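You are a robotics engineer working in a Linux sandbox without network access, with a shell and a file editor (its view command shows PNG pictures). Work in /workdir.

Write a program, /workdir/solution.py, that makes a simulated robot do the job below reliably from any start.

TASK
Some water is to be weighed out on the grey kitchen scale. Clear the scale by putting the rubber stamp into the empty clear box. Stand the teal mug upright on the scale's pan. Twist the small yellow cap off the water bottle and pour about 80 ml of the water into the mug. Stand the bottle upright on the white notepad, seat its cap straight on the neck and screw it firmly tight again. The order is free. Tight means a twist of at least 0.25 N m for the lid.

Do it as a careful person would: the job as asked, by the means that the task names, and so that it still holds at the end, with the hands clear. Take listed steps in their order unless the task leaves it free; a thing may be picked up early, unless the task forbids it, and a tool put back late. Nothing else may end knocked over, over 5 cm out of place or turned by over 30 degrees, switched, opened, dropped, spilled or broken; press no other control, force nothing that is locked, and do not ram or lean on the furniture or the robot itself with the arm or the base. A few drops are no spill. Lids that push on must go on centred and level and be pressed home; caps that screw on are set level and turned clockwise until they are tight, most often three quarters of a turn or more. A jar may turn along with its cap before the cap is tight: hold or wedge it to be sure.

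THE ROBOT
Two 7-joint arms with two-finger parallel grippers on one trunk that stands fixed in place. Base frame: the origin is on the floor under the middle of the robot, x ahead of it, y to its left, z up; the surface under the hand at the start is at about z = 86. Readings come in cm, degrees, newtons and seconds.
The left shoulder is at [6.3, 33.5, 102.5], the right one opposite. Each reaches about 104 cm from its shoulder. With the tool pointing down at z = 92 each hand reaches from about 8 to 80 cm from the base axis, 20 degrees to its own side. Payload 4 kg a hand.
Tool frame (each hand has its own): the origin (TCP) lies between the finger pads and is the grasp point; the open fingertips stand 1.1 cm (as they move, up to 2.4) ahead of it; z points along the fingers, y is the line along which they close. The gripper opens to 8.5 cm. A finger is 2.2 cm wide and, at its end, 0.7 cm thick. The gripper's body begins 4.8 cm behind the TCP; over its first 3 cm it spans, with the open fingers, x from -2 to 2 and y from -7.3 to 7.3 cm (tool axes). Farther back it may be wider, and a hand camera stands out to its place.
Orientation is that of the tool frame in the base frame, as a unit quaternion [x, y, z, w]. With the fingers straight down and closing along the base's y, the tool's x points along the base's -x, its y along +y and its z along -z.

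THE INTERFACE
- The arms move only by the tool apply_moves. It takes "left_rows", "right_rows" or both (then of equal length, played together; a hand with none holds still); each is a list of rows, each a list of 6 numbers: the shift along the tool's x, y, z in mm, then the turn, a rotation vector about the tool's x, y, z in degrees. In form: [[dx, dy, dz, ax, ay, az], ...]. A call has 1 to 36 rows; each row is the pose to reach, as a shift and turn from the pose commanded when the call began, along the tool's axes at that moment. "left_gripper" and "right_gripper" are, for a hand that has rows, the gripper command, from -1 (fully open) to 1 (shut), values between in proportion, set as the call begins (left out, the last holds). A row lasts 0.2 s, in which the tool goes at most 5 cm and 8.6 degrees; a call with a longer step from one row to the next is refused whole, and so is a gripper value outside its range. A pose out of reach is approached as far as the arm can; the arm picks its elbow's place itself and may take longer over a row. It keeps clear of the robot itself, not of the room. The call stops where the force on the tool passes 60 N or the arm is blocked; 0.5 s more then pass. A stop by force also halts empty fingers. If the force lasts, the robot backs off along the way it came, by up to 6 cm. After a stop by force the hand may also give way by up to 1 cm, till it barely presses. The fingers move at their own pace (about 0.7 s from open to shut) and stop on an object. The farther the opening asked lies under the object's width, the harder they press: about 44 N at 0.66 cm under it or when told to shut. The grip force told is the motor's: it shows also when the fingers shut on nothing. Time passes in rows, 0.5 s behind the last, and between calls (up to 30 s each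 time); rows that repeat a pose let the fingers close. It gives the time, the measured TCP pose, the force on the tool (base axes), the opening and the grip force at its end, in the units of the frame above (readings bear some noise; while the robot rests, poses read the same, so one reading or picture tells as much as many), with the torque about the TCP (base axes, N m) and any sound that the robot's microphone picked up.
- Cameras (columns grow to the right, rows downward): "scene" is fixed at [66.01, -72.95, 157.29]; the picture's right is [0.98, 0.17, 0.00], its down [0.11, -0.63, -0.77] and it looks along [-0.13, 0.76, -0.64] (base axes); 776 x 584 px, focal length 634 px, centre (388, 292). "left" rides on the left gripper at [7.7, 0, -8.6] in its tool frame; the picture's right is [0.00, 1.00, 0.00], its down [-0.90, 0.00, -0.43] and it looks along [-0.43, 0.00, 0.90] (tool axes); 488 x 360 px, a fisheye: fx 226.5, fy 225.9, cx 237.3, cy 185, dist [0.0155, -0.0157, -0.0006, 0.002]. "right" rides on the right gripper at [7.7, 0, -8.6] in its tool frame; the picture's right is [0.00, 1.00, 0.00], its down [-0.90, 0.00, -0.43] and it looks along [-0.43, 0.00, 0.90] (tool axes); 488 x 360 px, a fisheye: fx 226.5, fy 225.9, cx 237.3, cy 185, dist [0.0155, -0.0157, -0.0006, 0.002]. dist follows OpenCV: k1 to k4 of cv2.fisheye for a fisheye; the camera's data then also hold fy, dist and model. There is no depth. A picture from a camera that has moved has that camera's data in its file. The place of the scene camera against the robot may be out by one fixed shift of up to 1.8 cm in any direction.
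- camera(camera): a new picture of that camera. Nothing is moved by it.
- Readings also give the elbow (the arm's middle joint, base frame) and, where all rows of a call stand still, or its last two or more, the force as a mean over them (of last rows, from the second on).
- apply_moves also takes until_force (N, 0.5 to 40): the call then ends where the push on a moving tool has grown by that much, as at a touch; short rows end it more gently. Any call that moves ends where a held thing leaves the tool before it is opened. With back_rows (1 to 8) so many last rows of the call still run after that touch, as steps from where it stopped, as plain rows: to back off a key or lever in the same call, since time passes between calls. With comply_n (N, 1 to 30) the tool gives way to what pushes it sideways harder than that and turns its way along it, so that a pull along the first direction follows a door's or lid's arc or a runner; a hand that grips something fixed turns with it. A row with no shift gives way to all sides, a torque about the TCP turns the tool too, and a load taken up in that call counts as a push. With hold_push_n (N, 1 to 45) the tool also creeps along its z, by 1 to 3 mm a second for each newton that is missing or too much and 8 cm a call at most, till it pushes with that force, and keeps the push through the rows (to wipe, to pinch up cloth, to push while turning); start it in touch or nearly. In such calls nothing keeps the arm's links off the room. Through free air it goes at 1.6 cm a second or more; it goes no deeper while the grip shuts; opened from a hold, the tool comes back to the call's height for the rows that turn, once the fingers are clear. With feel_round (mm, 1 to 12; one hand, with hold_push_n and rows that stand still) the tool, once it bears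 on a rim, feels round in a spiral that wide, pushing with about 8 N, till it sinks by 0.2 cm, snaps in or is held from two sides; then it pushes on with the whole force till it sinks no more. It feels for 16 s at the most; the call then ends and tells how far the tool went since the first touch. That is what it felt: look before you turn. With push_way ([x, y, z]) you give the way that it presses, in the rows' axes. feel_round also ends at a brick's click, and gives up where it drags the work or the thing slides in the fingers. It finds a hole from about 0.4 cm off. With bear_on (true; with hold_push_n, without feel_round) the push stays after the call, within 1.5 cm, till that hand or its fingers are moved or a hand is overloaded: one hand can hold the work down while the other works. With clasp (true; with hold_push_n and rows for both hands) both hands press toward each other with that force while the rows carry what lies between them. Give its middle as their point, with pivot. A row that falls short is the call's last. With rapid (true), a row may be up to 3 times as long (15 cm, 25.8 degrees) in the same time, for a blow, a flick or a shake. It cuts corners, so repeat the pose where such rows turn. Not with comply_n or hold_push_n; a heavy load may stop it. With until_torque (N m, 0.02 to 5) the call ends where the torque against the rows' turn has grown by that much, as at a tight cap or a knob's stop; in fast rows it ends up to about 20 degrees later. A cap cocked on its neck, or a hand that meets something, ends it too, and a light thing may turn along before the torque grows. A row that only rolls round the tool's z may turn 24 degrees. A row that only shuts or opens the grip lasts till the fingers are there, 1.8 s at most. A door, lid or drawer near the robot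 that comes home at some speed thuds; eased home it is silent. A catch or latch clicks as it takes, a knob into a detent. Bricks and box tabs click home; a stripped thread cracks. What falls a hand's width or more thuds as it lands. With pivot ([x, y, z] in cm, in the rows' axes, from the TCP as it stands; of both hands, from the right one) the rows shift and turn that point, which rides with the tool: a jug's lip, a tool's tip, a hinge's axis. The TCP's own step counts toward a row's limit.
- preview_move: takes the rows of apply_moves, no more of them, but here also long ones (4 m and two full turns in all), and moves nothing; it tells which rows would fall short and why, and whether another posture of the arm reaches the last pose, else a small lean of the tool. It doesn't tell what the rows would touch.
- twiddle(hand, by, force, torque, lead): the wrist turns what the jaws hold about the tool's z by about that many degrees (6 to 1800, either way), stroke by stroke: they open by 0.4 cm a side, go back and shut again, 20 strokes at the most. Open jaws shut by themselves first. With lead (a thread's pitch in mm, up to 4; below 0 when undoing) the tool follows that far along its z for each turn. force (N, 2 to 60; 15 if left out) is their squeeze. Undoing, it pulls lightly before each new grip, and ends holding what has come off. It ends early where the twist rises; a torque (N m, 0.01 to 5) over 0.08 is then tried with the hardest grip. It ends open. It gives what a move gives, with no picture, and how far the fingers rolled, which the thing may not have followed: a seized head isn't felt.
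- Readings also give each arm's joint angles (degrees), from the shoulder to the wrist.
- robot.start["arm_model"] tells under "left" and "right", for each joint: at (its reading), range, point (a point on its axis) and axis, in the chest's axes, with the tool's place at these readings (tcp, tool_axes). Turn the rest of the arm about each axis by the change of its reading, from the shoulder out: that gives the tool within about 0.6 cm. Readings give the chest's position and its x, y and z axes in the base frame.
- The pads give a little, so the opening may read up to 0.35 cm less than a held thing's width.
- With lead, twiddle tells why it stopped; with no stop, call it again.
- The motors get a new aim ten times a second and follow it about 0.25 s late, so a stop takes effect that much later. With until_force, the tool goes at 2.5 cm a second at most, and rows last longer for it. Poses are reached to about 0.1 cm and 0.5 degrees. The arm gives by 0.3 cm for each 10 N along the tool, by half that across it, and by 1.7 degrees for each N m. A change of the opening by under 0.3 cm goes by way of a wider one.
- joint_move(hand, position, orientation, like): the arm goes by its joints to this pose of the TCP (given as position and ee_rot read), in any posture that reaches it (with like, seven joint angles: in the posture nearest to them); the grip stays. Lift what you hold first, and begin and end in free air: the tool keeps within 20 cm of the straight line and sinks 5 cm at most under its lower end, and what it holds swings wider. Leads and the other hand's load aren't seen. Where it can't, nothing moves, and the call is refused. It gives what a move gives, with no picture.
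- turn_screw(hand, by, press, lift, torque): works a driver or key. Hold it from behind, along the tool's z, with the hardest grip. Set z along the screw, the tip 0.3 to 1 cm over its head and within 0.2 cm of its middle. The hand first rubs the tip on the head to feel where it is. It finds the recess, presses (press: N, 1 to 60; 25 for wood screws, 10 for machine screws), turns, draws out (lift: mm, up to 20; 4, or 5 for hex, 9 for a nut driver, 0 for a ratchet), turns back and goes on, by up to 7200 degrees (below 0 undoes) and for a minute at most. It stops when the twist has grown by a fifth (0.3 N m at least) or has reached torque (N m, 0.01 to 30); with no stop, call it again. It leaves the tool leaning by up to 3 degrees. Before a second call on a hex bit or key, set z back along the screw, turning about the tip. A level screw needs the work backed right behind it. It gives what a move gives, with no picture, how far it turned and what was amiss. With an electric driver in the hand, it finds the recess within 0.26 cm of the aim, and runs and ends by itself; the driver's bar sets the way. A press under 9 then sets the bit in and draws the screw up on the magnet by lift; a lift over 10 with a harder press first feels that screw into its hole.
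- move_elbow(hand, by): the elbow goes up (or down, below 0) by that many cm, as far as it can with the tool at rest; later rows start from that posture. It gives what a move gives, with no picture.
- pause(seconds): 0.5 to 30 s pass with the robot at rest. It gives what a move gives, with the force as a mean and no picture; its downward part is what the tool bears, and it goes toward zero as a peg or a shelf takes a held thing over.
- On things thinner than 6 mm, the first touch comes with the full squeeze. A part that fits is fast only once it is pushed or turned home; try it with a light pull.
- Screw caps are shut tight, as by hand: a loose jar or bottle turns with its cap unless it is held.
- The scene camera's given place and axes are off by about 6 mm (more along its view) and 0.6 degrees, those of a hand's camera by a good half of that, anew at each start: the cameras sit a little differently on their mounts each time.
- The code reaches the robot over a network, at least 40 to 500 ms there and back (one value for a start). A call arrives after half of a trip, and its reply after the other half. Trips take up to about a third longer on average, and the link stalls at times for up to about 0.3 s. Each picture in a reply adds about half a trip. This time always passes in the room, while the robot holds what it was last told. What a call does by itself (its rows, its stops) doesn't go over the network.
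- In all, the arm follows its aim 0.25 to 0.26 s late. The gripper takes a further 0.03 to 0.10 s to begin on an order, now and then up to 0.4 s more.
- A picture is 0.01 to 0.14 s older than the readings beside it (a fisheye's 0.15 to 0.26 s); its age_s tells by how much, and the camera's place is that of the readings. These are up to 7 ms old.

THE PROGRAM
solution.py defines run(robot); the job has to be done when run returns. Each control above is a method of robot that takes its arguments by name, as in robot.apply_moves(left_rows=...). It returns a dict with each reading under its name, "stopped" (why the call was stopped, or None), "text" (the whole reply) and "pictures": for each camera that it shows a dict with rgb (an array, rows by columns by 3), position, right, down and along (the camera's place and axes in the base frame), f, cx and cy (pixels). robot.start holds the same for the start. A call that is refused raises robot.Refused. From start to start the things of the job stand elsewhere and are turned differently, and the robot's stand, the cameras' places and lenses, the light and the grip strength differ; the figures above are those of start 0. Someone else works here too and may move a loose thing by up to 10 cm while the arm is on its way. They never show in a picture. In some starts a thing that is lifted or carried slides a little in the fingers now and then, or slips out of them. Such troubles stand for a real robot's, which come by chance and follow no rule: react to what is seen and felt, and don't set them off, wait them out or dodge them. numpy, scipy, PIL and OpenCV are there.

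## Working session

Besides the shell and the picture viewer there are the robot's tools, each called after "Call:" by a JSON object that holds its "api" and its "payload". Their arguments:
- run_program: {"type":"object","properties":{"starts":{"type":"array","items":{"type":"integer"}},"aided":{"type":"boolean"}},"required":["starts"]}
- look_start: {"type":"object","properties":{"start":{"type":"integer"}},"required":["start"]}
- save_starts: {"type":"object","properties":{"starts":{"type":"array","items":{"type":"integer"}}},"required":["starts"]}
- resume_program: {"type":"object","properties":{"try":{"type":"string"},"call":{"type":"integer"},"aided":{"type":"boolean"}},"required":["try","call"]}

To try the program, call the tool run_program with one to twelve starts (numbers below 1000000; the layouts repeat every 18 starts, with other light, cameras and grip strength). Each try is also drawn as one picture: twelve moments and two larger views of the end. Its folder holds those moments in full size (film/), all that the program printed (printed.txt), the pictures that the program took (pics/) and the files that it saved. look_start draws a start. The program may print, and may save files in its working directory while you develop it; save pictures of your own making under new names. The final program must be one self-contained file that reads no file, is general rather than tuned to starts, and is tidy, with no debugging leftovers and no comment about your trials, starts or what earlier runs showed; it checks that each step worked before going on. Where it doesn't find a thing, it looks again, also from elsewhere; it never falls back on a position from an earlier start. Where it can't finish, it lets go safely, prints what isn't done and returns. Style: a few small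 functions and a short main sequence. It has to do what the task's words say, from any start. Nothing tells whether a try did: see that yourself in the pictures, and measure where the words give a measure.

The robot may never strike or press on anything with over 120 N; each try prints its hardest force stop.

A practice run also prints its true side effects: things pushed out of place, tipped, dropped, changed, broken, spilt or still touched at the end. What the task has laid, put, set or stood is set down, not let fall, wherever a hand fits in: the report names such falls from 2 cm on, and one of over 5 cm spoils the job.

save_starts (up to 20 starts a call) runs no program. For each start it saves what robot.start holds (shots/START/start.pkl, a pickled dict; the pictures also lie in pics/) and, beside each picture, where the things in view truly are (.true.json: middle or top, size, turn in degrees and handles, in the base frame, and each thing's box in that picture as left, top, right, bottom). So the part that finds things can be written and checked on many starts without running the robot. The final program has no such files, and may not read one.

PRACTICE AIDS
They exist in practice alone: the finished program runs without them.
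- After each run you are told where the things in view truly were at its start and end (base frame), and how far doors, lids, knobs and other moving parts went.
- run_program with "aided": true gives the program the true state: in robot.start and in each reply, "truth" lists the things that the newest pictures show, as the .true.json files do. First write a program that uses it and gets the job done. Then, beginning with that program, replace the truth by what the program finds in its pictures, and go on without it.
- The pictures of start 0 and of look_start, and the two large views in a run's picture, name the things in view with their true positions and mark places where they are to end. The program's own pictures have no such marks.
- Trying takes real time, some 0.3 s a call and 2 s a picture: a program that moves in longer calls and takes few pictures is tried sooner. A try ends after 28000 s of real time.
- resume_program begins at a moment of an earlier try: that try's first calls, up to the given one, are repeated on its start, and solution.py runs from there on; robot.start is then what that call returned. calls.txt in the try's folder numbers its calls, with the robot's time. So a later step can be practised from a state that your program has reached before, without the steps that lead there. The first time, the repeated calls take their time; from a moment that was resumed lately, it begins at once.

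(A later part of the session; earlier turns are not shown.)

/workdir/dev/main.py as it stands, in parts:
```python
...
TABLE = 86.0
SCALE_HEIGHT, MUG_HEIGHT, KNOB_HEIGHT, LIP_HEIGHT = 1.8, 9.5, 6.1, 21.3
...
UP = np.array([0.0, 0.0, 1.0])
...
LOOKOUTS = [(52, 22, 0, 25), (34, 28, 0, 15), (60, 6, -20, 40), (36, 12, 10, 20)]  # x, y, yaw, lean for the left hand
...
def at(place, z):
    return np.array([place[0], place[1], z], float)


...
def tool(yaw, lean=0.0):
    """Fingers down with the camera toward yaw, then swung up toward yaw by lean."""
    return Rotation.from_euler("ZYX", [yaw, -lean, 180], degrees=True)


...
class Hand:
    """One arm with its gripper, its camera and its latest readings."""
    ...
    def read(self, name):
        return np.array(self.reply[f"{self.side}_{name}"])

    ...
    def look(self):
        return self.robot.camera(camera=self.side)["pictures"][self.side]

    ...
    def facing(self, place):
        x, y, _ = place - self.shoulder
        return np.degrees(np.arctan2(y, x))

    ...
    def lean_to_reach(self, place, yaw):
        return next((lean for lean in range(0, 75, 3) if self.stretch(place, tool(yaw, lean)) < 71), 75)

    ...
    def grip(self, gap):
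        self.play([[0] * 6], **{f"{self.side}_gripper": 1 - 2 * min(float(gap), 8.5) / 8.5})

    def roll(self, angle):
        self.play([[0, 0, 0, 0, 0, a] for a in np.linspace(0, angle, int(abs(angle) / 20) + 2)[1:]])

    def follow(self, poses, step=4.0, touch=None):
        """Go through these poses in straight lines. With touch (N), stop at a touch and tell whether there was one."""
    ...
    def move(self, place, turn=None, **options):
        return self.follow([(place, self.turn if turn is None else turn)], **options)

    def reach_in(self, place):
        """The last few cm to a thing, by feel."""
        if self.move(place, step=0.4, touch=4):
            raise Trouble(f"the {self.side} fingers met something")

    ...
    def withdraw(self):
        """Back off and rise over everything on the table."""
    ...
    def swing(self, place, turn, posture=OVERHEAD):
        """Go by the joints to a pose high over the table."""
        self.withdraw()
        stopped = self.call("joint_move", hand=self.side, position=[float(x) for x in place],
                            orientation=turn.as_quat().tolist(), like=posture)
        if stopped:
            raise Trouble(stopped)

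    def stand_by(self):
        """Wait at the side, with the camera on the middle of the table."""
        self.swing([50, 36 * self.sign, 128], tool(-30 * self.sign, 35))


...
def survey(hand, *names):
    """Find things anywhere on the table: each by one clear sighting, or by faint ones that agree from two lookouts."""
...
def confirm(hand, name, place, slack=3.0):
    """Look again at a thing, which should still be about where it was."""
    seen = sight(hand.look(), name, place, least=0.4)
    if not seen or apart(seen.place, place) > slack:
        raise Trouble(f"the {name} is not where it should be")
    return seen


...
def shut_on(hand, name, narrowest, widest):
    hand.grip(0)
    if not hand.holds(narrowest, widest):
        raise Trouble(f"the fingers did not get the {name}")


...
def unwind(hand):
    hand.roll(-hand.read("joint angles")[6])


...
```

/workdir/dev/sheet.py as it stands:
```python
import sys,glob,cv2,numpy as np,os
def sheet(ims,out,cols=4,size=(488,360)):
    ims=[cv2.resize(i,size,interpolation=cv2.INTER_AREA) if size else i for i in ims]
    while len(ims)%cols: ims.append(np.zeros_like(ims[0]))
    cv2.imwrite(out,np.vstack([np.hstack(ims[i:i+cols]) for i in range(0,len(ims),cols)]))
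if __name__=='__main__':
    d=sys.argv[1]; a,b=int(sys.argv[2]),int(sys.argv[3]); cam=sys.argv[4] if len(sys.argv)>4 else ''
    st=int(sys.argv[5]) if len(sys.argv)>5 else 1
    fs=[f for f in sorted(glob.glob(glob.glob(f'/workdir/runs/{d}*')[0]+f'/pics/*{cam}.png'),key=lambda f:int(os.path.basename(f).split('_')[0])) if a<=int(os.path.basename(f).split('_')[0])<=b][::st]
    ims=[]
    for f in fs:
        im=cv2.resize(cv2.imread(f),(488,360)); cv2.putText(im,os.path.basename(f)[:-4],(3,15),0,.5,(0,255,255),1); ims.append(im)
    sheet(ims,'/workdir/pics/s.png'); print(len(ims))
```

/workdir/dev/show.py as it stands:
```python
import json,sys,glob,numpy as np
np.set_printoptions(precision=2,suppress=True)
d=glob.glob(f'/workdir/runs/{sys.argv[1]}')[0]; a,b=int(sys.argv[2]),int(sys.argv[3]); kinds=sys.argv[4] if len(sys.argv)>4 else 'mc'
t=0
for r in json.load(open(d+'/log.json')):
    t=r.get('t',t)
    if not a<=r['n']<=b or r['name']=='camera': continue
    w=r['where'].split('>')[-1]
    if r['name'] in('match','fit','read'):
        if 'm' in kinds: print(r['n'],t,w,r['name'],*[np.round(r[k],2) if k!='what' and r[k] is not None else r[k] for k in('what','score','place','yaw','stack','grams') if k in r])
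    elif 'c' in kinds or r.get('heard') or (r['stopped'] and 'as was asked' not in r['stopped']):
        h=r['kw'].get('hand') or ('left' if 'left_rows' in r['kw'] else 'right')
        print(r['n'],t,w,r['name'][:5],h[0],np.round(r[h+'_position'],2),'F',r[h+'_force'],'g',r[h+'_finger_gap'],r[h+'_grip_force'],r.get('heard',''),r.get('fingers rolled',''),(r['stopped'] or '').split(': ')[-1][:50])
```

View /workdir/runs/018_start320/film.png

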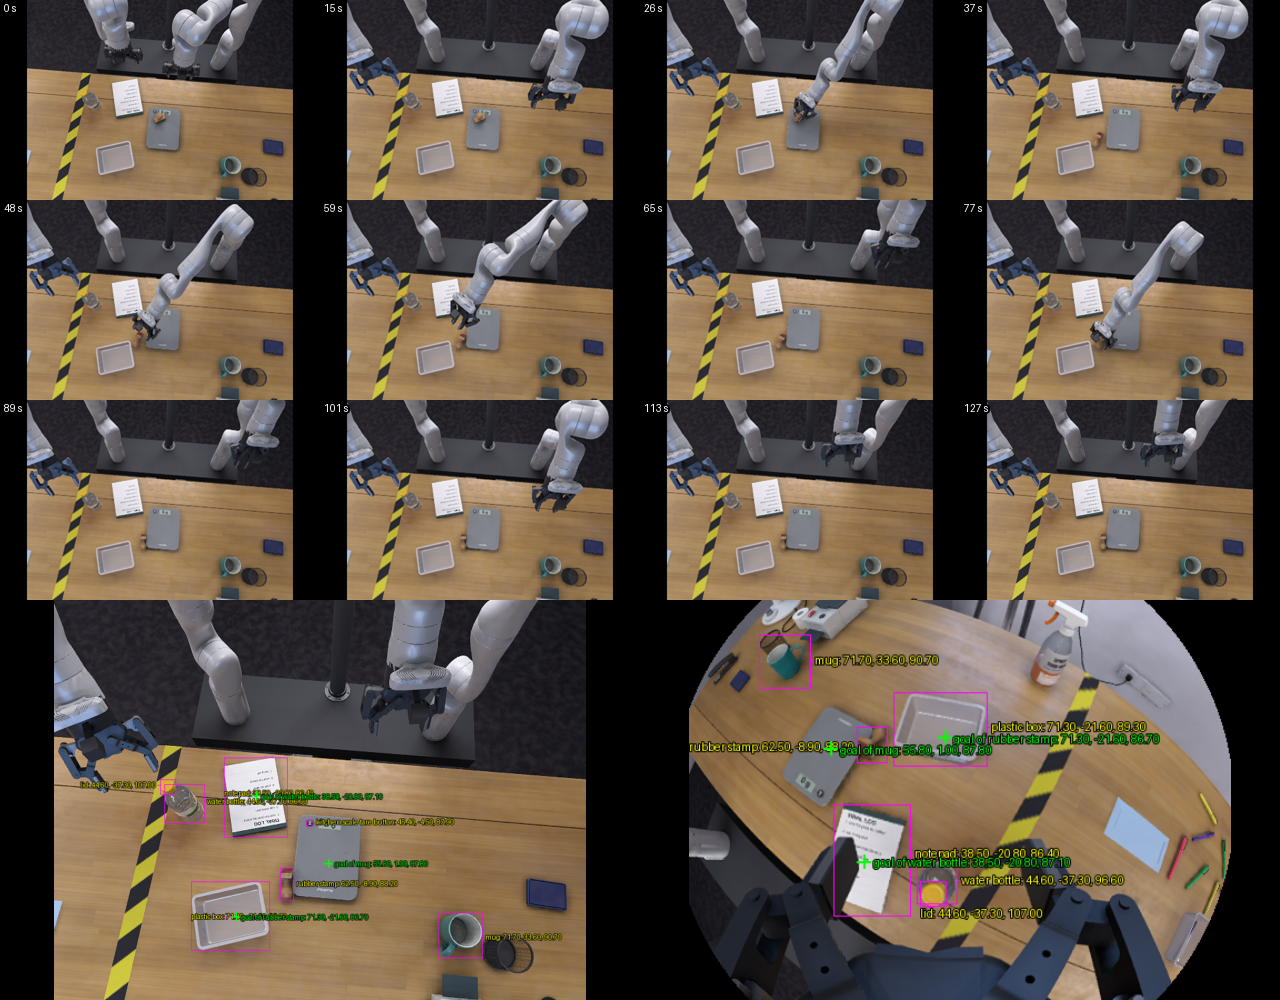

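View /workdir/runs/018_start312/film.png

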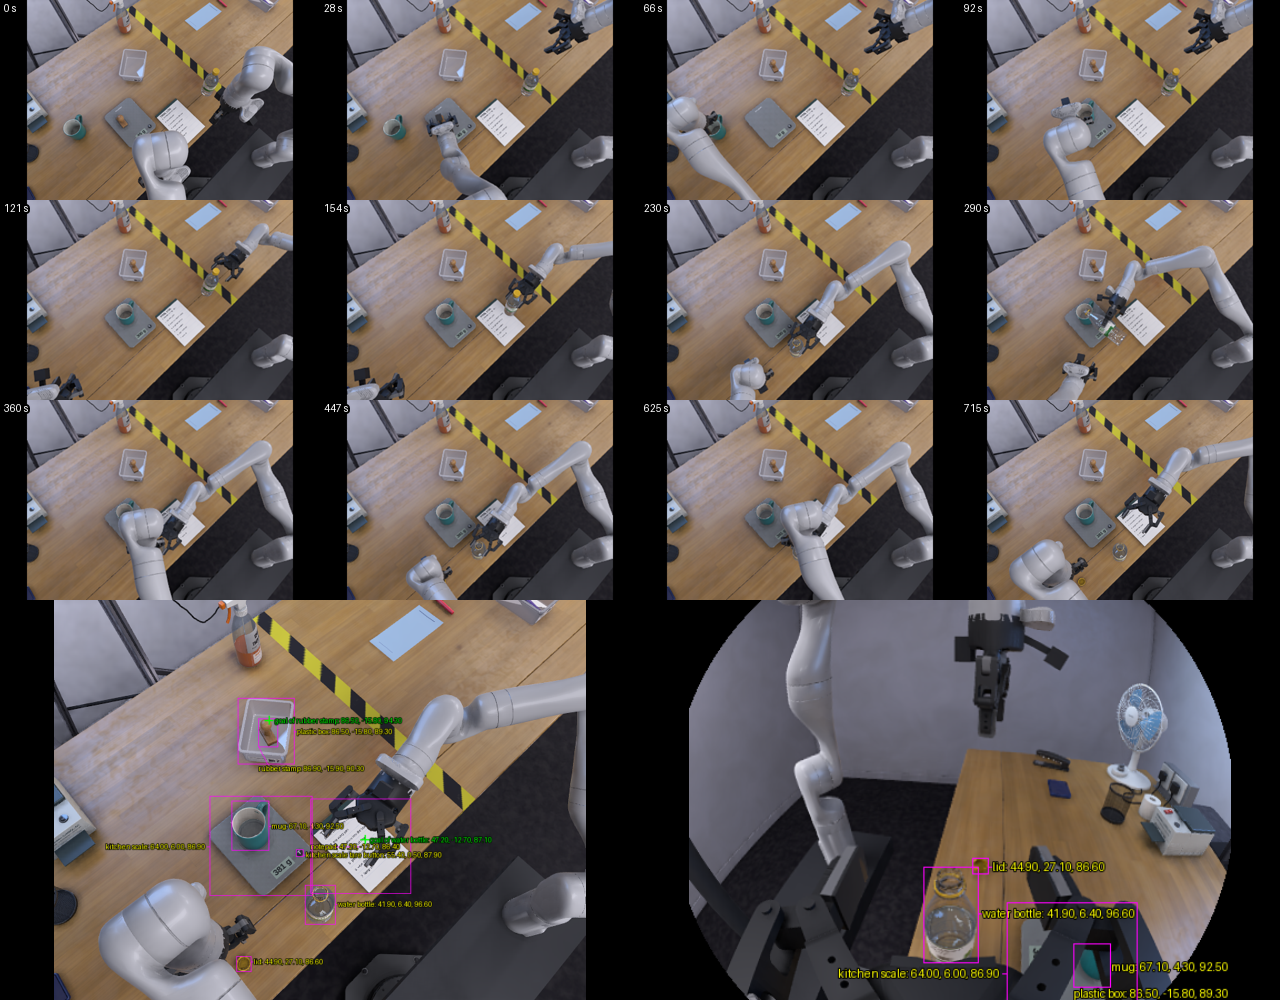

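```bash
cd /workdir && python3 dev/show.py 018_start320 10 50 mc; echo; python3 dev/show.py 018_start312 195 240 mc
```

```text
10 21.6 confirm match stamp 1.97 [49.  -1.8 87.8] 120
11 24.7 stamp_into_box apply l [48.93 -1.77 93.86] F [-0.4, -0.9, -0.6] g 7.51 0.1   
12 26.2 shut_on apply l [48.91 -1.77 93.86] F [0.2, -0.2, 0.4] g 3.05 50.6   
13 27.9 carry apply l [ 48.95  -1.76 100.98] F [-0.1, -0.5, -0.3] g 3.05 50.7   
14 29.7 carry apply l [ 56.12  -8.13 101.03] F [-1.3, 1.3, -0.5] g 3.08 0.5   
15 30.8 free apply l [ 56.12  -8.03 101.02] F [-0.7, -0.2, -0.1] g 5.67 0.1   
16 32.2 free apply l [ 52.16  -4.81 107.29] F [0.2, -0.4, -0.4] g 5.67 0.0   
17 33.5 free apply l [ 52.24  -4.85 116.96] F [0.3, -0.3, -0.9] g 5.67 0.0   
18 34.3 stamp_into_box joint r [ 49.99 -36.03 127.99] F [-0.4, -0.2, 0.1] g 8.53 0.0   
19 37.3 survey joint l [ 52.04  21.98 127.97] F [-0.3, 0.1, -1.1] g 5.67 0.0   
20 37.3 survey match scale 1.32 [54.3   1.05 86.  ] 0
20 37.3 survey match box 1.7 [ 71.6 -21.6  86. ] 108
20 37.3 survey match stamp 0.42 [63.4 -9.8 86. ] 100
21 40.3 survey joint l [ 33.97  28.05 127.97] F [0.2, 0.7, -0.3] g 5.67 0.1   
22 40.3 survey match stamp 0.45 [ 61.4 -10.   86. ] 130
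23 43.3 survey joint l [ 60.01   6.   128.02] F [-0.4, 0.8, -0.2] g 5.67 0.1   
24 43.3 survey match stamp 1.04 [ 63.6 -11.4  86. ] 100
25 44.9 stamp_into_box apply l [ 60.03   5.98 127.97] F [0.8, -0.5, -0.7] g 7.48 0.0   
26 47.1 stamp_into_box apply l [ 60.49  -9.15 104.57] F [-0.3, -0.2, 0.1] g 7.48 0.1   
27 47.1 confirm match stamp 1.16 [ 62.4 -12.4  86. ] 170
28 48.4 stamp_into_box apply l [59.   -9.66 97.69] F [0.8, -0.3, 1.1] g 7.48 0.1   
29 48.4 confirm match stamp 1.12 [ 62.4 -12.4  86. ] 170
30 49.5 stamp_into_box apply l [ 60.34 -10.86  95.19] F [1.0, 0.0, 1.3] g 7.48 0.0   
31 49.5 confirm match stamp 1.03 [ 62.  -12.4  86. ] 170
32 52.3 stamp_into_box apply l [ 62.02 -12.39  92.15] F [0.9, -0.4, -0.3] g 7.48 0.1   
33 53.8 shut_on apply l [ 62.02 -12.37  92.19] F [0.2, 0.8, -0.1] g 0.02 37.4   
34 55.0 free apply l [ 62.02 -12.37  92.19] F [0.1, 0.0, -0.4] g 2.59 0.0   
35 56.6 free apply l [58.02 -9.36 98.45] F [0.4, -0.7, 0.3] g 2.59 0.0   
36 58.3 free apply l [ 58.02  -9.37 116.95] F [-0.3, -0.4, 0.0] g 2.59 0.1   
37 59.1 stamp_into_box joint r [ 49.99 -36.03 127.99] F [-0.2, -0.2, 0.1] g 8.53 0.0   
38 61.8 survey joint l [ 51.98  22.07 128.  ] F [-0.1, 0.7, -0.8] g 2.59 0.0   
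39 61.8 survey match scale 1.61 [54.3   1.05 86.  ] 0
39 61.8 survey match box 1.74 [ 71.6 -21.6  86. ] 108
39 61.8 survey match stamp 0.45 [64.  -8.4 86. ] 100
40 64.7 survey joint l [ 33.96  28.06 128.02] F [0.6, 0.1, -0.1] g 2.59 0.1   
41 64.7 survey match stamp 0.42 [62.4 -8.6 86. ] 130
42 67.9 survey joint l [ 60.03   5.98 127.98] F [0.0, -0.6, -0.3] g 2.59 0.0   
43 67.9 survey match stamp 1.04 [ 63.6 -10.2  86. ] 140
44 69.6 stamp_into_box apply l [ 60.02   6.   128.01] F [0.1, -0.8, -0.3] g 7.57 0.1   
45 71.6 stamp_into_box apply l [ 60.67  -7.91 104.58] F [-0.1, 0.4, 0.0] g 7.57 0.0   
46 71.6 confirm match stamp 1.29 [ 63.2 -10.6  86. ] 150
47 73.0 stamp_into_box apply l [59.63 -8.03 97.59] F [-0.3, -0.3, 0.0] g 7.57 0.1   
48 73.0 confirm match stamp 1.28 [ 63.  -10.8  86. ] 160
49 74.2 stamp_into_box apply l [60.96 -9.15 95.21] F [-0.9, 0.2, -1.0] g 7.57 0.1   
50 74.2 confirm match stamp 1.08 [ 62.8 -10.8  86. ] 160

195 343.4 centre_over apply l [45.01 27.18 92.88] F [0.1, -0.2, 0.6] g 5.51 0.0   
196 343.4 centre_over fit [44.91 26.86 86.  ] 1.02
197 346.9 centre_over apply l [45.   27.13 92.89] F [0.0, 0.2, -0.1] g 5.51 0.1   
198 346.9 centre_over fit [44.79 27.16 86.  ] 0.93
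199 349.1 unwind apply l [45.08 27.17 92.93] F [-0.5, 0.6, -0.5] g 5.51 0.0   
200 351.0 pick_cap_up apply l [44.75 26.93 89.93] F [0.3, -0.1, 0.6] g 5.51 0.0   
201 352.6 pick_cap_up apply l [44.88 27.03 88.46] F [0.5, 0.7, -0.1] g 5.51 0.1   
202 354.1 shut_on apply l [44.9  27.03 88.49] F [-0.2, 0.3, -0.5] g 3.1 50.3   
203 354.1 see_neck fit [42.86  6.77 85.58] 0.2
204 358.4 seat_cap apply l [ 43.67  11.51 112.41] F [-0.6, 0.7, 0.7] g 0.03 29.6 thud  the held thing left the tool; the commanded pose i
205 359.8 free apply l [ 43.72  11.65 112.43] F [-1.0, 0.1, 0.4] g 2.59 0.1   
206 361.6 free apply l [ 43.7   11.65 120.53] F [-0.2, 0.2, 0.1] g 2.59 0.1   
207 362.6 free apply l [ 43.74  11.6  116.94] F [-0.3, -0.3, 1.3] g 2.59 0.1   
208 364.0 hold_bottle apply r [43.49  5.87 98.01] F [0.2, 0.4, -0.1] g 5.8 49.9   the force on the tool changed by as much as was as
209 365.5 hold_bottle apply r [43.49  5.87 98.01] F [-0.4, -0.9, -0.7] g 8.53 0.2   
210 366.5 hold_bottle apply r [43.48  5.87 99.58] F [0.3, 0.3, -0.3] g 8.53 0.0   
211 366.5 see_neck fit [43.13  5.96 85.74] 0.3
212 368.1 hold_bottle apply r [43.19  6.02 97.94] F [0.0, -0.5, 0.6] g 8.53 0.0   
213 370.1 shut_on apply r [43.29  5.98 98.  ] F [0.9, 0.2, 2.7] g 5.8 49.2   
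214 371.6 pick_cap_up apply l [ 43.77  11.59 116.91] F [0.3, 0.1, 0.6] g 5.48 0.0   
215 374.2 pick_cap_up apply l [ 38.87  26.85 116.98] F [0.1, 0.8, 0.0] g 5.48 0.0   
216 374.2 pick_cap_up match cap 1.74 [39.9  20.35 86.  ] 0
217 377.3 pick_cap_up apply l [ 39.88  20.41 112.05] F [-0.4, -1.1, 0.6] g 5.48 0.0   
218 379.3 centre_over apply l [39.9  20.54 92.88] F [-0.7, 0.0, -0.2] g 5.48 0.1   
219 381.5 centre_over apply l [39.98 20.5  92.88] F [-0.4, 0.3, 0.9] g 5.48 0.1   
220 381.5 centre_over fit [39.86 20.34 86.  ] 0.98
221 385.3 centre_over apply l [39.97 20.38 92.88] F [-0.4, -0.1, -0.7] g 5.48 0.0   
222 385.3 centre_over fit [39.72 20.3  86.  ] 0.96
223 387.4 unwind apply l [40.01 20.4  92.83] F [0.3, 0.3, 0.2] g 5.48 0.2   
224 389.4 pick_cap_up apply l [39.74 20.38 90.02] F [-0.5, -0.5, -0.1] g 5.48 0.2   
225 391.1 pick_cap_up apply l [39.8  20.31 88.49] F [-0.2, -0.1, 0.5] g 5.48 0.1   
226 392.5 shut_on apply l [39.8 20.3 88.5] F [-0.8, 0.4, 0.5] g 3.19 51.3   
227 392.5 see_neck fit [42.57  6.7  85.58] 0.22
228 396.6 seat_cap apply l [ 43.07   6.24 112.3 ] F [0.2, -0.1, -0.4] g 3.19 51.2   
229 398.2 seat_cap apply l [ 43.2    6.38 110.17] F [-0.5, 0.6, -0.7] g 3.19 50.4   
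230 400.6 seat_cap apply l [ 43.2    6.39 109.81] F [0.2, 0.2, 7.5] g 3.19 50.6   
231 417.7 seat_cap apply l [ 43.67   6.05 109.79] F [0.3, 2.3, 7.5] g 3.19 50.6   
232 418.9 carry apply l [ 43.59   5.9  112.25] F [0.7, -0.3, -0.7] g 3.19 50.8   
233 420.0 unwind apply l [ 43.57   5.93 112.31] F [-0.8, -0.4, 0.5] g 3.19 51.2   
234 423.6 lay_cap_down apply l [44.84 27.01 89.98] F [0.3, -0.8, -0.1] g 3.12 51.2   
235 425.9 lay_cap_down apply l [44.82 26.93 88.47] F [-0.6, -0.5, 0.4] g 3.12 51.3   the force on the tool changed by as much as was as
236 427.3 lay_cap_down apply l [44.84 26.92 88.47] F [0.3, 0.3, -0.5] g 5.7 0.1   
237 429.1 lay_cap_down apply l [44.9  27.02 96.57] F [-0.3, -0.6, -0.5] g 5.7 0.1   
238 431.1 lay_cap_down apply l [ 44.83  26.95 116.85] F [0.4, 0.3, 0.2] g 5.7 0.1   
239 432.6 free apply l [ 44.85  26.98 116.84] F [0.9, 0.4, -0.2] g 8.33 0.0   
240 433.9 hold_bottle apply r [43.16  5.98 98.  ] F [-0.2, 1.3, 0.9] g 5.8 48.9   the force on the tool changed by as much as was as
```

```bash
cd /workdir/dev && cat pick.py && python3 pick.py 018 312:196,198,216,220,222 320:6,8,10,24,27,29,31
```

```text
import sys,glob,cv2,json,os
from sheet import sheet
from data import run_items
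ims=[]
for a in sys.argv[2:]:
    s,n=a.split(':'); d=glob.glob(f'/workdir/runs/{sys.argv[1]}*start{s}')[0]
    for n in n.split(','):
        r=[r for r in run_items(d) if r['n']<=int(n)][-1]; im=cv2.imread(r['file']); cv2.putText(im,f"{s}:{r['n']} {r['where'].split('>')[-1]}",(3,350),0,.5,(0,255,255),1); ims.append(im)
sheet(ims,'/workdir/pics/s.png',min(4,len(ims)))
```

View /workdir/pics/s.png

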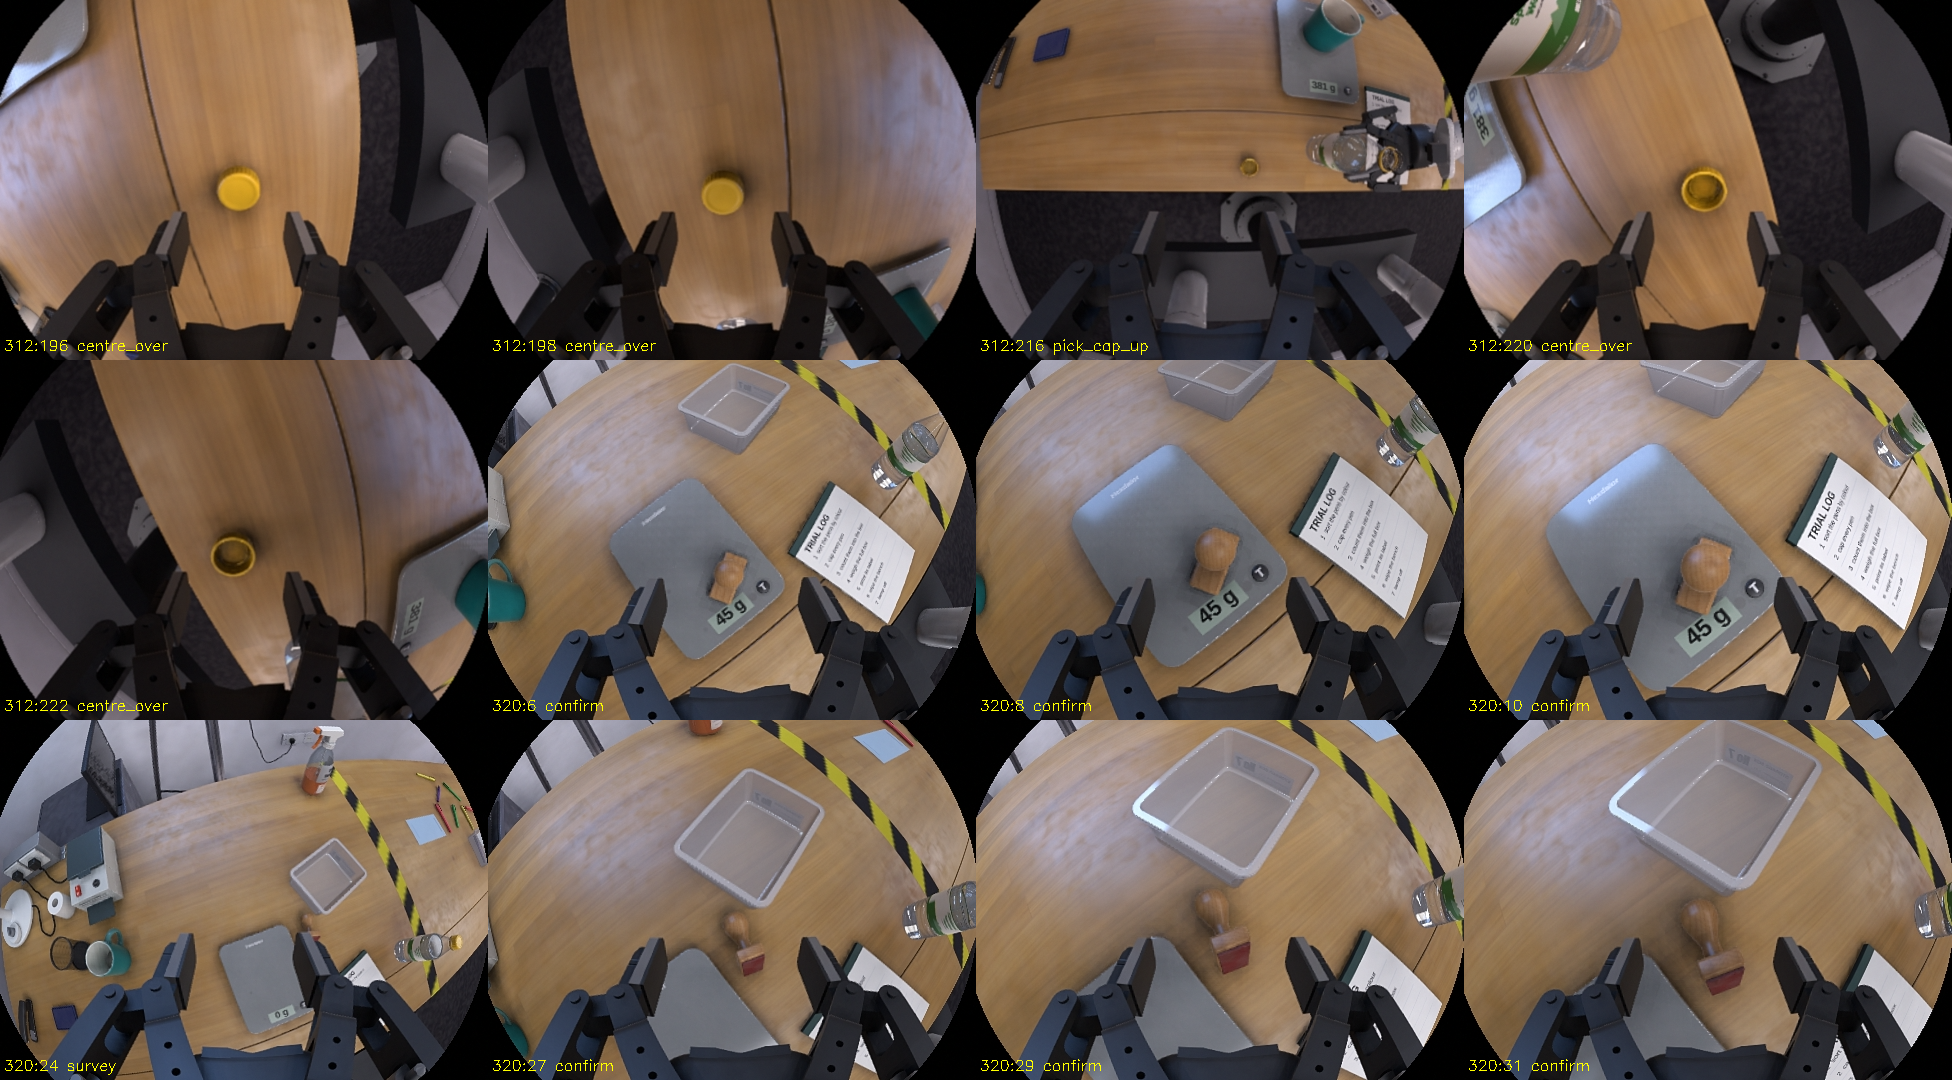

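```bash
cd /workdir && cp dev/main.py dev/main_018.py && cat dev/data.py dev/redo.py dev/sheet.py && cat > dev/t_stage.py <<'E'

# ---- practice only: stage a fallen stamp and take pictures of it
def _stage(job):
    left = job.left
    rng = np.random.default_rng(int(abs(left.place[0]) * 1000))
    job.right.stand_by()
    scale, job.box, stamp = survey(left, "scale", "box", "stamp")
    place = stamp.place + SCALE_HEIGHT * UP
    turn = tool(left.facing(place), 0)
    left.grip(7.5)
    for height, back, slack in (8, 6, 3), (0, 4, 2):
        left.move(place + (KNOB_HEIGHT + height) * UP - back * turn.apply(UP), turn)
        place = confirm(left, "stamp", place, slack).place
    left.reach_in(place + KNOB_HEIGHT * UP)
    shut_on(left, "stamp", 2.2, 3.5)
    left.move(left.place + 7 * UP)
    way = job.box.place - place; way[2] = 0; d = np.linalg.norm(way)
    spot = at(place + way / d * rng.uniform(0, max(d - 16, 1)), TABLE + 9)
    left.follow([(spot + 5 * UP, tool(left.facing(spot) + rng.uniform(-35, 35), 62)), (spot, tool(left.facing(spot) + rng.uniform(-35, 35), 62))])
    left.grip(6)
    left.withdraw()
    return at(spot, TABLE)
E
cat > dev/t_look.py <<'E'
def _run(robot):
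    job = SimpleNamespace(left=Hand(robot, "left"), right=Hand(robot, "right"))
    left = job.left
    spot = _stage(job)
    for x, y, yaw, lean in LOOKOUTS + [(66, -6, -30, 35)]:
        left.swing([x, y, TABLE + 42], tool(yaw, lean))
        r = robot.camera(camera="left")
        t = [t for t in r["truth"] if "stamp" in t["name"]]
        if t: truth = t[0]
    print(truth)
    place = at(truth["centre"], TABLE)
    left.grip(7.5)
    for lean, height, back in (left.lean_to_reach(job.box.place + 17 * UP, left.facing(job.box.place)), 8, 6), (35, 4, 0):
        turn = tool(left.facing(place), lean)
        left.move(place + (KNOB_HEIGHT + height) * UP - back * turn.apply(UP), turn)
        left.look()
E
cat dev/main.py dev/shim.py dev/t_stage.py dev/t_look.py > solution.py
```

```text
from vis import *
def run_items(d):
    L=[r for r in json.load(open(d+'/log.json')) if r['name']=='camera']
    fs=[f for f in sorted(glob.glob(d+'/pics/*.png'),key=lambda f:int(os.path.basename(f).split('_')[0])) if not os.path.basename(f).startswith('000')]
    assert len(L)==len(fs),(d,len(L),len(fs))
    for r,f in zip(L,fs): r['file']=f
    return L
def items(tags,runs='005*',cam=None):
    out=[]
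    for d in sorted(glob.glob('/workdir/runs/'+runs)):
        for r in run_items(d):
            if d.endswith('005_start27') and r['n']>52: continue
            if r['tag'] in tags and (cam is None or r['cam'] in cam):
                out.append((load(r['file']),r['T'],r))
    return out
def starts(cam='scene',ss=None):
    out=[]
    for s in ss or sorted(int(x) for x in os.listdir('/workdir/shots')):
        T={}
        for c in ['left','right','scene']:
            for t in json.load(open(f'/workdir/shots/{s}/pics/000_{c}.true.json'))['things']: T[t['name']]=t
        p=pickle.load(open(f'/workdir/shots/{s}/start.pkl','rb'))['pictures'][cam]; p['file']=f'shot{s}'
        out.append((p,T,{'tag':'start','cam':cam}))
    return out
def short(p): return p['file'].replace('/workdir/runs/','').replace('/pics/',':').replace('.png','').replace('start','s')
from tune import *
import sys,collections
from multiprocessing import Pool
cv2.setNumThreads(1)
def one(r):
    p=load(r['file']); w=r['where'].split('>')[-1]; st=STENCILS[r['what']]
    span=(44,58) if w=='survey' else (13,13)
    m,x,y=maps(p,st,np.array(r['near']),span); t=r['place']
    if r['what']=='bottle' and r['where'].startswith('fetch'): t=r['T']['water bottle']['centre']
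    d=np.hypot(x-t[0],y-t[1]); k=(m*(d<3.5)).argmax(); j=(m*(d>(9 if st.size>10 else 5))).argmax()
    return (r['what'],r['where'].split('>')[0],w),(m.flat[k],d.flat[k],m.flat[j],r['id'],(int(x.flat[j]),int(y.flat[j])))
if __name__=='__main__':
    R=[r for w in sys.argv[2:] for r in logged(sys.argv[1],w) if r['score']>(.45 if w=='stamp' else .07) and not (w=='mug' and r['where'].startswith('pour') and r['where'].endswith('survey')) and not (w=='mug' and r['where']=='mug_onto_scale') and not (w=='bottle' and r['where'][:4] in('pour','reca'))]
    G=collections.defaultdict(list)
    for k,v in Pool().map(one,R): G[k].append(v)
    for k,v in G.items():
        print(*k,len(v),'med %.2f'%np.median([a[0] for a in v]),'low',*['%.2f(%s)'%(a[0],a[3]) for a in sorted(v)[:3]],'| false',*['%.2f(%s %s)'%(a[2],a[3],a[4]) for a in sorted(v,key=lambda a:-a[2])[:2]],'| shift %.1f'%max(a[1] for a in v))
import sys,glob,cv2,numpy as np,os
def sheet(ims,out,cols=4,size=(488,360)):
    ims=[cv2.resize(i,size,interpolation=cv2.INTER_AREA) if size else i for i in ims]
    while len(ims)%cols: ims.append(np.zeros_like(ims[0]))
    cv2.imwrite(out,np.vstack([np.hstack(ims[i:i+cols]) for i in range(0,len(ims),cols)]))
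if __name__=='__main__':
    d=sys.argv[1]; a,b=int(sys.argv[2]),int(sys.argv[3]); cam=sys.argv[4] if len(sys.argv)>4 else ''
    st=int(sys.argv[5]) if len(sys.argv)>5 else 1
    fs=[f for f in sorted(glob.glob(glob.glob(f'/workdir/runs/{d}*')[0]+f'/pics/*{cam}.png'),key=lambda f:int(os.path.basename(f).split('_')[0])) if a<=int(os.path.basename(f).split('_')[0])<=b][::st]
    ims=[]
    for f in fs:
        im=cv2.resize(cv2.imread(f),(488,360)); cv2.putText(im,os.path.basename(f)[:-4],(3,15),0,.5,(0,255,255),1); ims.append(im)
    sheet(ims,'/workdir/pics/s.png'); print(len(ims))
```

Call:
{"api": "run_program", "payload": {"starts": [301,302,303,304,314,316], "aided": true}}

```text
start 301: the program crashed; ended at 20 s after 5 calls; force stops 0; side effects: none; picture: runs/019_start301/film.png
truly, at the start (base frame, cm): rubber stamp middle [61.9, -1.2, 91.7], turned -105.0 degrees; plastic box middle [73.6, -26.6, 89.3], turned -60.0 degrees; mug middle [43.1, 40.5, 90.7], turned -127.0 degrees; kitchen scale pan top [55.8, 1.0, 87.8], turned -90.0 degrees; water bottle middle [44.7, -34.5, 96.6], turned -154.0 degrees; notepad middle [46.9, -18.8, 86.4], turned 105.0 degrees; lid middle [44.7, -34.5, 107.0], turned -154.0 degrees; kitchen scale tare button middle [45.4, -4.5, 87.9], slid to -0.0 (shut 0.0, open 0.2); kitchen scale middle [54.0, 1.0, 86.9], turned -90.0 degrees
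truly, at the end (base frame, cm): rubber stamp middle [61.9, -1.2, 91.7], turned -105.0 degrees; plastic box middle [73.6, -26.6, 89.3], turned -60.0 degrees; mug middle [43.1, 40.5, 90.7], turned -127.0 degrees; kitchen scale pan top [55.8, 1.0, 87.8], turned -90.0 degrees; water bottle middle [44.7, -34.5, 96.6], turned -154.0 degrees; notepad middle [46.9, -18.8, 86.4], turned 105.0 degrees; lid middle [44.7, -34.5, 107.0], turned -154.0 degrees; kitchen scale middle [54.0, 1.0, 86.9], turned -90.0 degrees; kitchen scale tare button middle [45.4, -4.5, 87.9], slid to -0.0 (shut 0.0, open 0.2); print key middle [88.2, 32.2, 94.6], slid to -0.0 (shut 0.0, open 0.2)
truly, parts that move: kitchen scale tare button slides from 0 (shut) to 2 (open) mm: -0 at the start, -0 to -0 on the way, -0 at the end; print key slides from 0 (shut) to 2 (open) mm: -0 at the start, -0 to -0 on the way, -0 at the end
Traceback (most recent call last):
  File "solution.py", line 844, in run
    try: _run(_Spy(robot))
         ~~~~^^^^^^^^^^^^^
  File "solution.py", line 871, in _run
    spot = _stage(job)
  File "solution.py", line 857, in _stage
    left.move(place + (KNOB_HEIGHT + height) * UP - back * turn.apply(UP), turn)
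    ~~~~~~~~~^^^^^^^^^^^^^^^^^^^^^^^^^^^^^^^^^^^^^^^^^^^^^^^^^^^^^^^^^^^^^^^^^^^
  File "solution.py", line 350, in move
    return self.follow([(place, self.turn if turn is None else turn)], **options)
           ~~~~~~~~~~~^^^^^^^^^^^^^^^^^^^^^^^^^^^^^^^^^^^^^^^^^^^^^^^^^^^^^^^^^^^
  File "solution.py", line 346, in follow
    raise Trouble(f"the {self.side} hand fell short")
<run_path>.Trouble: the left hand fell short

start 302: the program ran to its end; ended at 65 s after 30 calls; force stops 0; side effects: none; picture: runs/019_start302/film.png
truly, at the start (base frame, cm): rubber stamp middle [49.2, -1.6, 91.7], turned -60.0 degrees; plastic box middle [71.3, -21.6, 89.3], turned 18.0 degrees; mug middle [71.7, 33.6, 90.7], turned -35.0 degrees; kitchen scale pan top [55.8, 1.0, 87.8], turned -90.0 degrees; water bottle middle [44.6, -37.3, 96.6], turned 178.0 degrees; notepad middle [38.5, -20.8, 86.4], turned -74.0 degrees; lid middle [44.6, -37.3, 107.0], turned 178.0 degrees; kitchen scale tare button middle [45.4, -4.5, 87.9], slid to -0.0 (shut 0.0, open 0.2); kitchen scale middle [54.0, 1.0, 86.9], turned -90.0 degrees
truly, at the end (base frame, cm): rubber stamp middle [60.0, -15.3, 89.9], turned -83.0 degrees; plastic box middle [71.3, -21.6, 89.3], turned 18.0 degrees; mug middle [71.7, 33.6, 90.7], turned -35.0 degrees; kitchen scale pan top [55.8, 1.0, 87.8], turned -90.0 degrees; water bottle middle [44.6, -37.3, 96.6], turned 178.0 degrees; notepad middle [38.5, -20.8, 86.4], turned -74.0 degrees; kitchen scale middle [54.0, 1.0, 86.9], turned -90.0 degrees; lid middle [44.6, -37.3, 107.0], turned 178.0 degrees
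truly, parts that move: kitchen scale tare button slides from 0 (shut) to 2 (open) mm: -0 at the start, -0 to -0 on the way, -0 at the end
{'name': 'rubber stamp', 'centre': [60.0, -15.3, 89.9], 'size': [6.2, 3.2, 7.8], 'yaw': -83.0, 'tilt': 0, 'foot_top_z': [86.0, 93.8], 'handles': [[60.0, -15.3, 92.1]]}

start 303: the program crashed; ended at 48 s after 24 calls; force stops 0; side effects: none; picture: runs/019_start303/film.png
truly, at the start (base frame, cm): rubber stamp middle [58.1, -0.1, 91.7], turned 149.0 degrees; plastic box middle [89.3, -6.7, 89.3], turned 156.0 degrees; mug middle [73.1, 21.8, 90.7], turned 85.0 degrees; kitchen scale pan top [60.8, 1.0, 87.8], turned -90.0 degrees; water bottle middle [76.0, -34.7, 96.6], turned 176.0 degrees; notepad middle [59.2, -27.8, 86.4], turned -176.0 degrees; kitchen scale tare button middle [50.4, -4.5, 87.9], slid to -0.0 (shut 0.0, open 0.2); kitchen scale middle [59.0, 1.0, 86.9], turned -90.0 degrees
truly, at the end (base frame, cm): rubber stamp middle [69.9, 3.3, 88.6], turned -89.0 degrees; plastic box middle [89.3, -6.7, 89.3], turned 156.0 degrees; mug middle [73.1, 21.8, 90.7], turned 85.0 degrees; kitchen scale pan top [60.8, 1.0, 87.8], turned -90.0 degrees; water bottle middle [76.0, -34.7, 96.6], turned 176.0 degrees; notepad middle [59.2, -27.8, 86.4], turned -176.0 degrees; lid middle [76.0, -34.7, 107.0], turned 176.0 degrees
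truly, parts that move: kitchen scale tare button slides from 0 (shut) to 2 (open) mm: -0 at the start, -0 to -0 on the way, -0 at the end; print key slides from 0 (shut) to 2 (open) mm: -0 at the start, -0 to -0 on the way, -0 at the end
Traceback (most recent call last):
  File "solution.py", line 844, in run
    try: _run(_Spy(robot))
         ~~~~^^^^^^^^^^^^^
  File "solution.py", line 873, in _run
    left.swing([x, y, TABLE + 42], tool(yaw, lean))
    ~~~~~~~~~~^^^^^^^^^^^^^^^^^^^^^^^^^^^^^^^^^^^^^
  File "solution.py", line 378, in swing
    stopped = self.call("joint_move", hand=self.side, position=[float(x) for x in place],
  File "solution.py", line 316, in call
    raise Trouble(f"{control} was refused: {refusal}") from None
<run_path>.Trouble: joint_move was refused: it found no way there; nothing moved

start 304: the program crashed; ended at 44 s after 24 calls; force stops 0; side effects: none; picture: runs/019_start304/film.png
truly, at the start (base frame, cm): rubber stamp middle [59.6, 6.7, 91.7], turned 62.0 degrees; plastic box middle [88.5, -5.3, 89.3], turned -138.0 degrees; mug middle [38.4, 45.4, 90.7], turned -3.0 degrees; kitchen scale pan top [55.8, 6.0, 87.8], turned -90.0 degrees; water bottle middle [72.0, -18.3, 96.6], turned 77.0 degrees; notepad middle [47.3, -19.8, 86.4], turned 44.0 degrees; kitchen scale tare button middle [45.4, 0.5, 87.9], slid to -0.0 (shut 0.0, open 0.2); lid middle [72.0, -18.3, 107.0], turned 77.0 degrees; kitchen scale middle [54.0, 6.0, 86.9], turned -90.0 degrees
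truly, at the end (base frame, cm): rubber stamp middle [69.4, 2.3, 89.9], turned 57.0 degrees; plastic box middle [88.5, -5.3, 89.3], turned -138.0 degrees; mug middle [38.4, 45.4, 90.7], turned -3.0 degrees; kitchen scale pan top [55.8, 6.0, 87.8], turned -90.0 degrees; water bottle middle [72.0, -18.3, 96.6], turned 77.0 degrees; notepad middle [47.3, -19.8, 86.4], turned 44.0 degrees; lid middle [72.0, -18.3, 107.0], turned 77.0 degrees; kitchen scale tare button middle [45.4, 0.5, 87.9], slid to -0.0 (shut 0.0, open 0.2)
truly, parts that move: kitchen scale tare button slides from 0 (shut) to 2 (open) mm: -0 at the start, -0 to -0 on the way, -0 at the end; print key slides from 0 (shut) to 2 (open) mm: -0 at the start, -0 to -0 on the way, -0 at the end
Traceback (most recent call last):
  File "solution.py", line 844, in run
    try: _run(_Spy(robot))
         ~~~~^^^^^^^^^^^^^
  File "solution.py", line 873, in _run
    left.swing([x, y, TABLE + 42], tool(yaw, lean))
    ~~~~~~~~~~^^^^^^^^^^^^^^^^^^^^^^^^^^^^^^^^^^^^^
  File "solution.py", line 378, in swing
    stopped = self.call("joint_move", hand=self.side, position=[float(x) for x in place],
  File "solution.py", line 316, in call
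    raise Trouble(f"{control} was refused: {refusal}") from None
<run_path>.Trouble: joint_move was refused: it found no way there; nothing moved

start 314: the program crashed; ended at 48 s after 24 calls; force stops 0; side effects: none; picture: runs/019_start314/film.png
truly, at the start (base frame, cm): rubber stamp middle [48.6, 6.9, 91.7], turned 2.0 degrees; plastic box middle [77.7, -8.5, 89.3], turned -19.0 degrees; mug middle [53.6, 34.6, 90.7], turned -34.0 degrees; kitchen scale pan top [55.8, 1.0, 87.8], turned -90.0 degrees; water bottle middle [68.3, -29.0, 96.6], turned 7.0 degrees; notepad middle [43.8, -18.2, 86.4], turned 84.0 degrees; kitchen scale tare button middle [45.4, -4.5, 87.9], slid to -0.0 (shut 0.0, open 0.2); kitchen scale middle [54.0, 1.0, 86.9], turned -90.0 degrees; lid middle [68.3, -29.0, 107.0], turned 7.0 degrees
truly, at the end (base frame, cm): rubber stamp middle [58.9, 1.2, 91.7], turned 36.0 degrees; plastic box middle [77.7, -8.5, 89.3], turned -19.0 degrees; mug middle [53.6, 34.6, 90.7], turned -34.0 degrees; kitchen scale pan top [55.8, 1.0, 87.8], turned -90.0 degrees; water bottle middle [68.3, -29.0, 96.6], turned 7.0 degrees; notepad middle [43.8, -18.2, 86.4], turned 84.0 degrees; lid middle [68.3, -29.0, 107.0], turned 7.0 degrees; kitchen scale tare button middle [45.4, -4.5, 87.9], slid to -0.0 (shut 0.0, open 0.2)
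truly, parts that move: kitchen scale tare button slides from 0 (shut) to 2 (open) mm: -0 at the start, -0 to -0 on the way, -0 at the end; print key slides from 0 (shut) to 2 (open) mm: -0 at the start, -0 to -0 on the way, -0 at the end
Traceback (most recent call last):
  File "solution.py", line 844, in run
    try: _run(_Spy(robot))
         ~~~~^^^^^^^^^^^^^
  File "solution.py", line 873, in _run
    left.swing([x, y, TABLE + 42], tool(yaw, lean))
    ~~~~~~~~~~^^^^^^^^^^^^^^^^^^^^^^^^^^^^^^^^^^^^^
  File "solution.py", line 378, in swing
    stopped = self.call("joint_move", hand=self.side, position=[float(x) for x in place],
  File "solution.py", line 316, in call
    raise Trouble(f"{control} was refused: {refusal}") from None
<run_path>.Trouble: joint_move was refused: it found no way there; nothing moved

start 316: the program crashed; ended at 48 s after 24 calls; force stops 0; side effects: none; picture: runs/019_start316/film.png
truly, at the start (base frame, cm): rubber stamp middle [59.3, 10.0, 91.7], turned -5.0 degrees; plastic box middle [91.3, -0.7, 89.3], turned -156.0 degrees; mug middle [67.1, 30.4, 90.7], turned -12.0 degrees; kitchen scale pan top [65.8, 6.0, 87.8], turned -90.0 degrees; water bottle middle [85.0, -23.5, 96.6], turned 95.0 degrees; notepad middle [45.9, -34.0, 86.4], turned -12.0 degrees; kitchen scale tare button middle [55.4, 0.5, 87.9], slid to -0.0 (shut 0.0, open 0.2)
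truly, at the end (base frame, cm): rubber stamp middle [63.9, 7.2, 91.7], turned -45.0 degrees; plastic box middle [91.3, -0.7, 89.3], turned -156.0 degrees; mug middle [67.1, 30.4, 90.7], turned -12.0 degrees; kitchen scale pan top [65.8, 6.0, 87.8], turned -90.0 degrees; water bottle middle [85.0, -23.5, 96.6], turned 95.0 degrees; notepad middle [45.9, -34.0, 86.4], turned -12.0 degrees; lid middle [85.0, -23.5, 107.0], turned 95.0 degrees
truly, parts that move: kitchen scale tare button slides from 0 (shut) to 2 (open) mm: -0 at the start, -0 to -0 on the way, -0 at the end
Traceback (most recent call last):
  File "solution.py", line 844, in run
    try: _run(_Spy(robot))
         ~~~~^^^^^^^^^^^^^
  File "solution.py", line 873, in _run
    left.swing([x, y, TABLE + 42], tool(yaw, lean))
    ~~~~~~~~~~^^^^^^^^^^^^^^^^^^^^^^^^^^^^^^^^^^^^^
  File "solution.py", line 378, in swing
    stopped = self.call("joint_move", hand=self.side, position=[float(x) for x in place],
  File "solution.py", line 316, in call
    raise Trouble(f"{control} was refused: {refusal}") from None
<run_path>.Trouble: joint_move was refused: it found no way there; nothing moved
```

```bash
cd /workdir && python3 - <<'E'
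s=open('dev/t_stage.py').read()
s=s.replace("turn = tool(left.facing(place), 0)","turn = tool(left.facing(place), 55)")
s=s[:s.index("    spot = at(")]+'''    spot = at(place + way / d * rng.uniform(0, max(d - 19, 1)), TABLE + 6)
    yaw = left.facing(spot) + rng.uniform(-40, 40)
    left.move(spot + 12 * UP, tool(yaw, 45))
    left.roll(rng.choice([-1, 1]) * rng.uniform(140, 180))
    left.move(spot, step=2)
    left.grip(6)
    left.withdraw()
    unwind(left)
    return at(spot, TABLE)
'''
open('dev/t_stage.py','w').write(s)
s=open('dev/t_look.py').read()
s=s.replace(" + [(66, -6, -30, 35)]"," + [(66, -4, -30, 52)]")
s=s.replace("        left.swing([x, y, TABLE + 42], tool(yaw, lean))\n","        try: left.swing([x, y, TABLE + 42], tool(yaw, lean))\n        except Trouble as t: print(t)\n")
open('dev/t_look.py','w').write(s)
E
cat dev/main.py dev/shim.py dev/t_stage.py dev/t_look.py > solution.py
```

```text
(no output)
```

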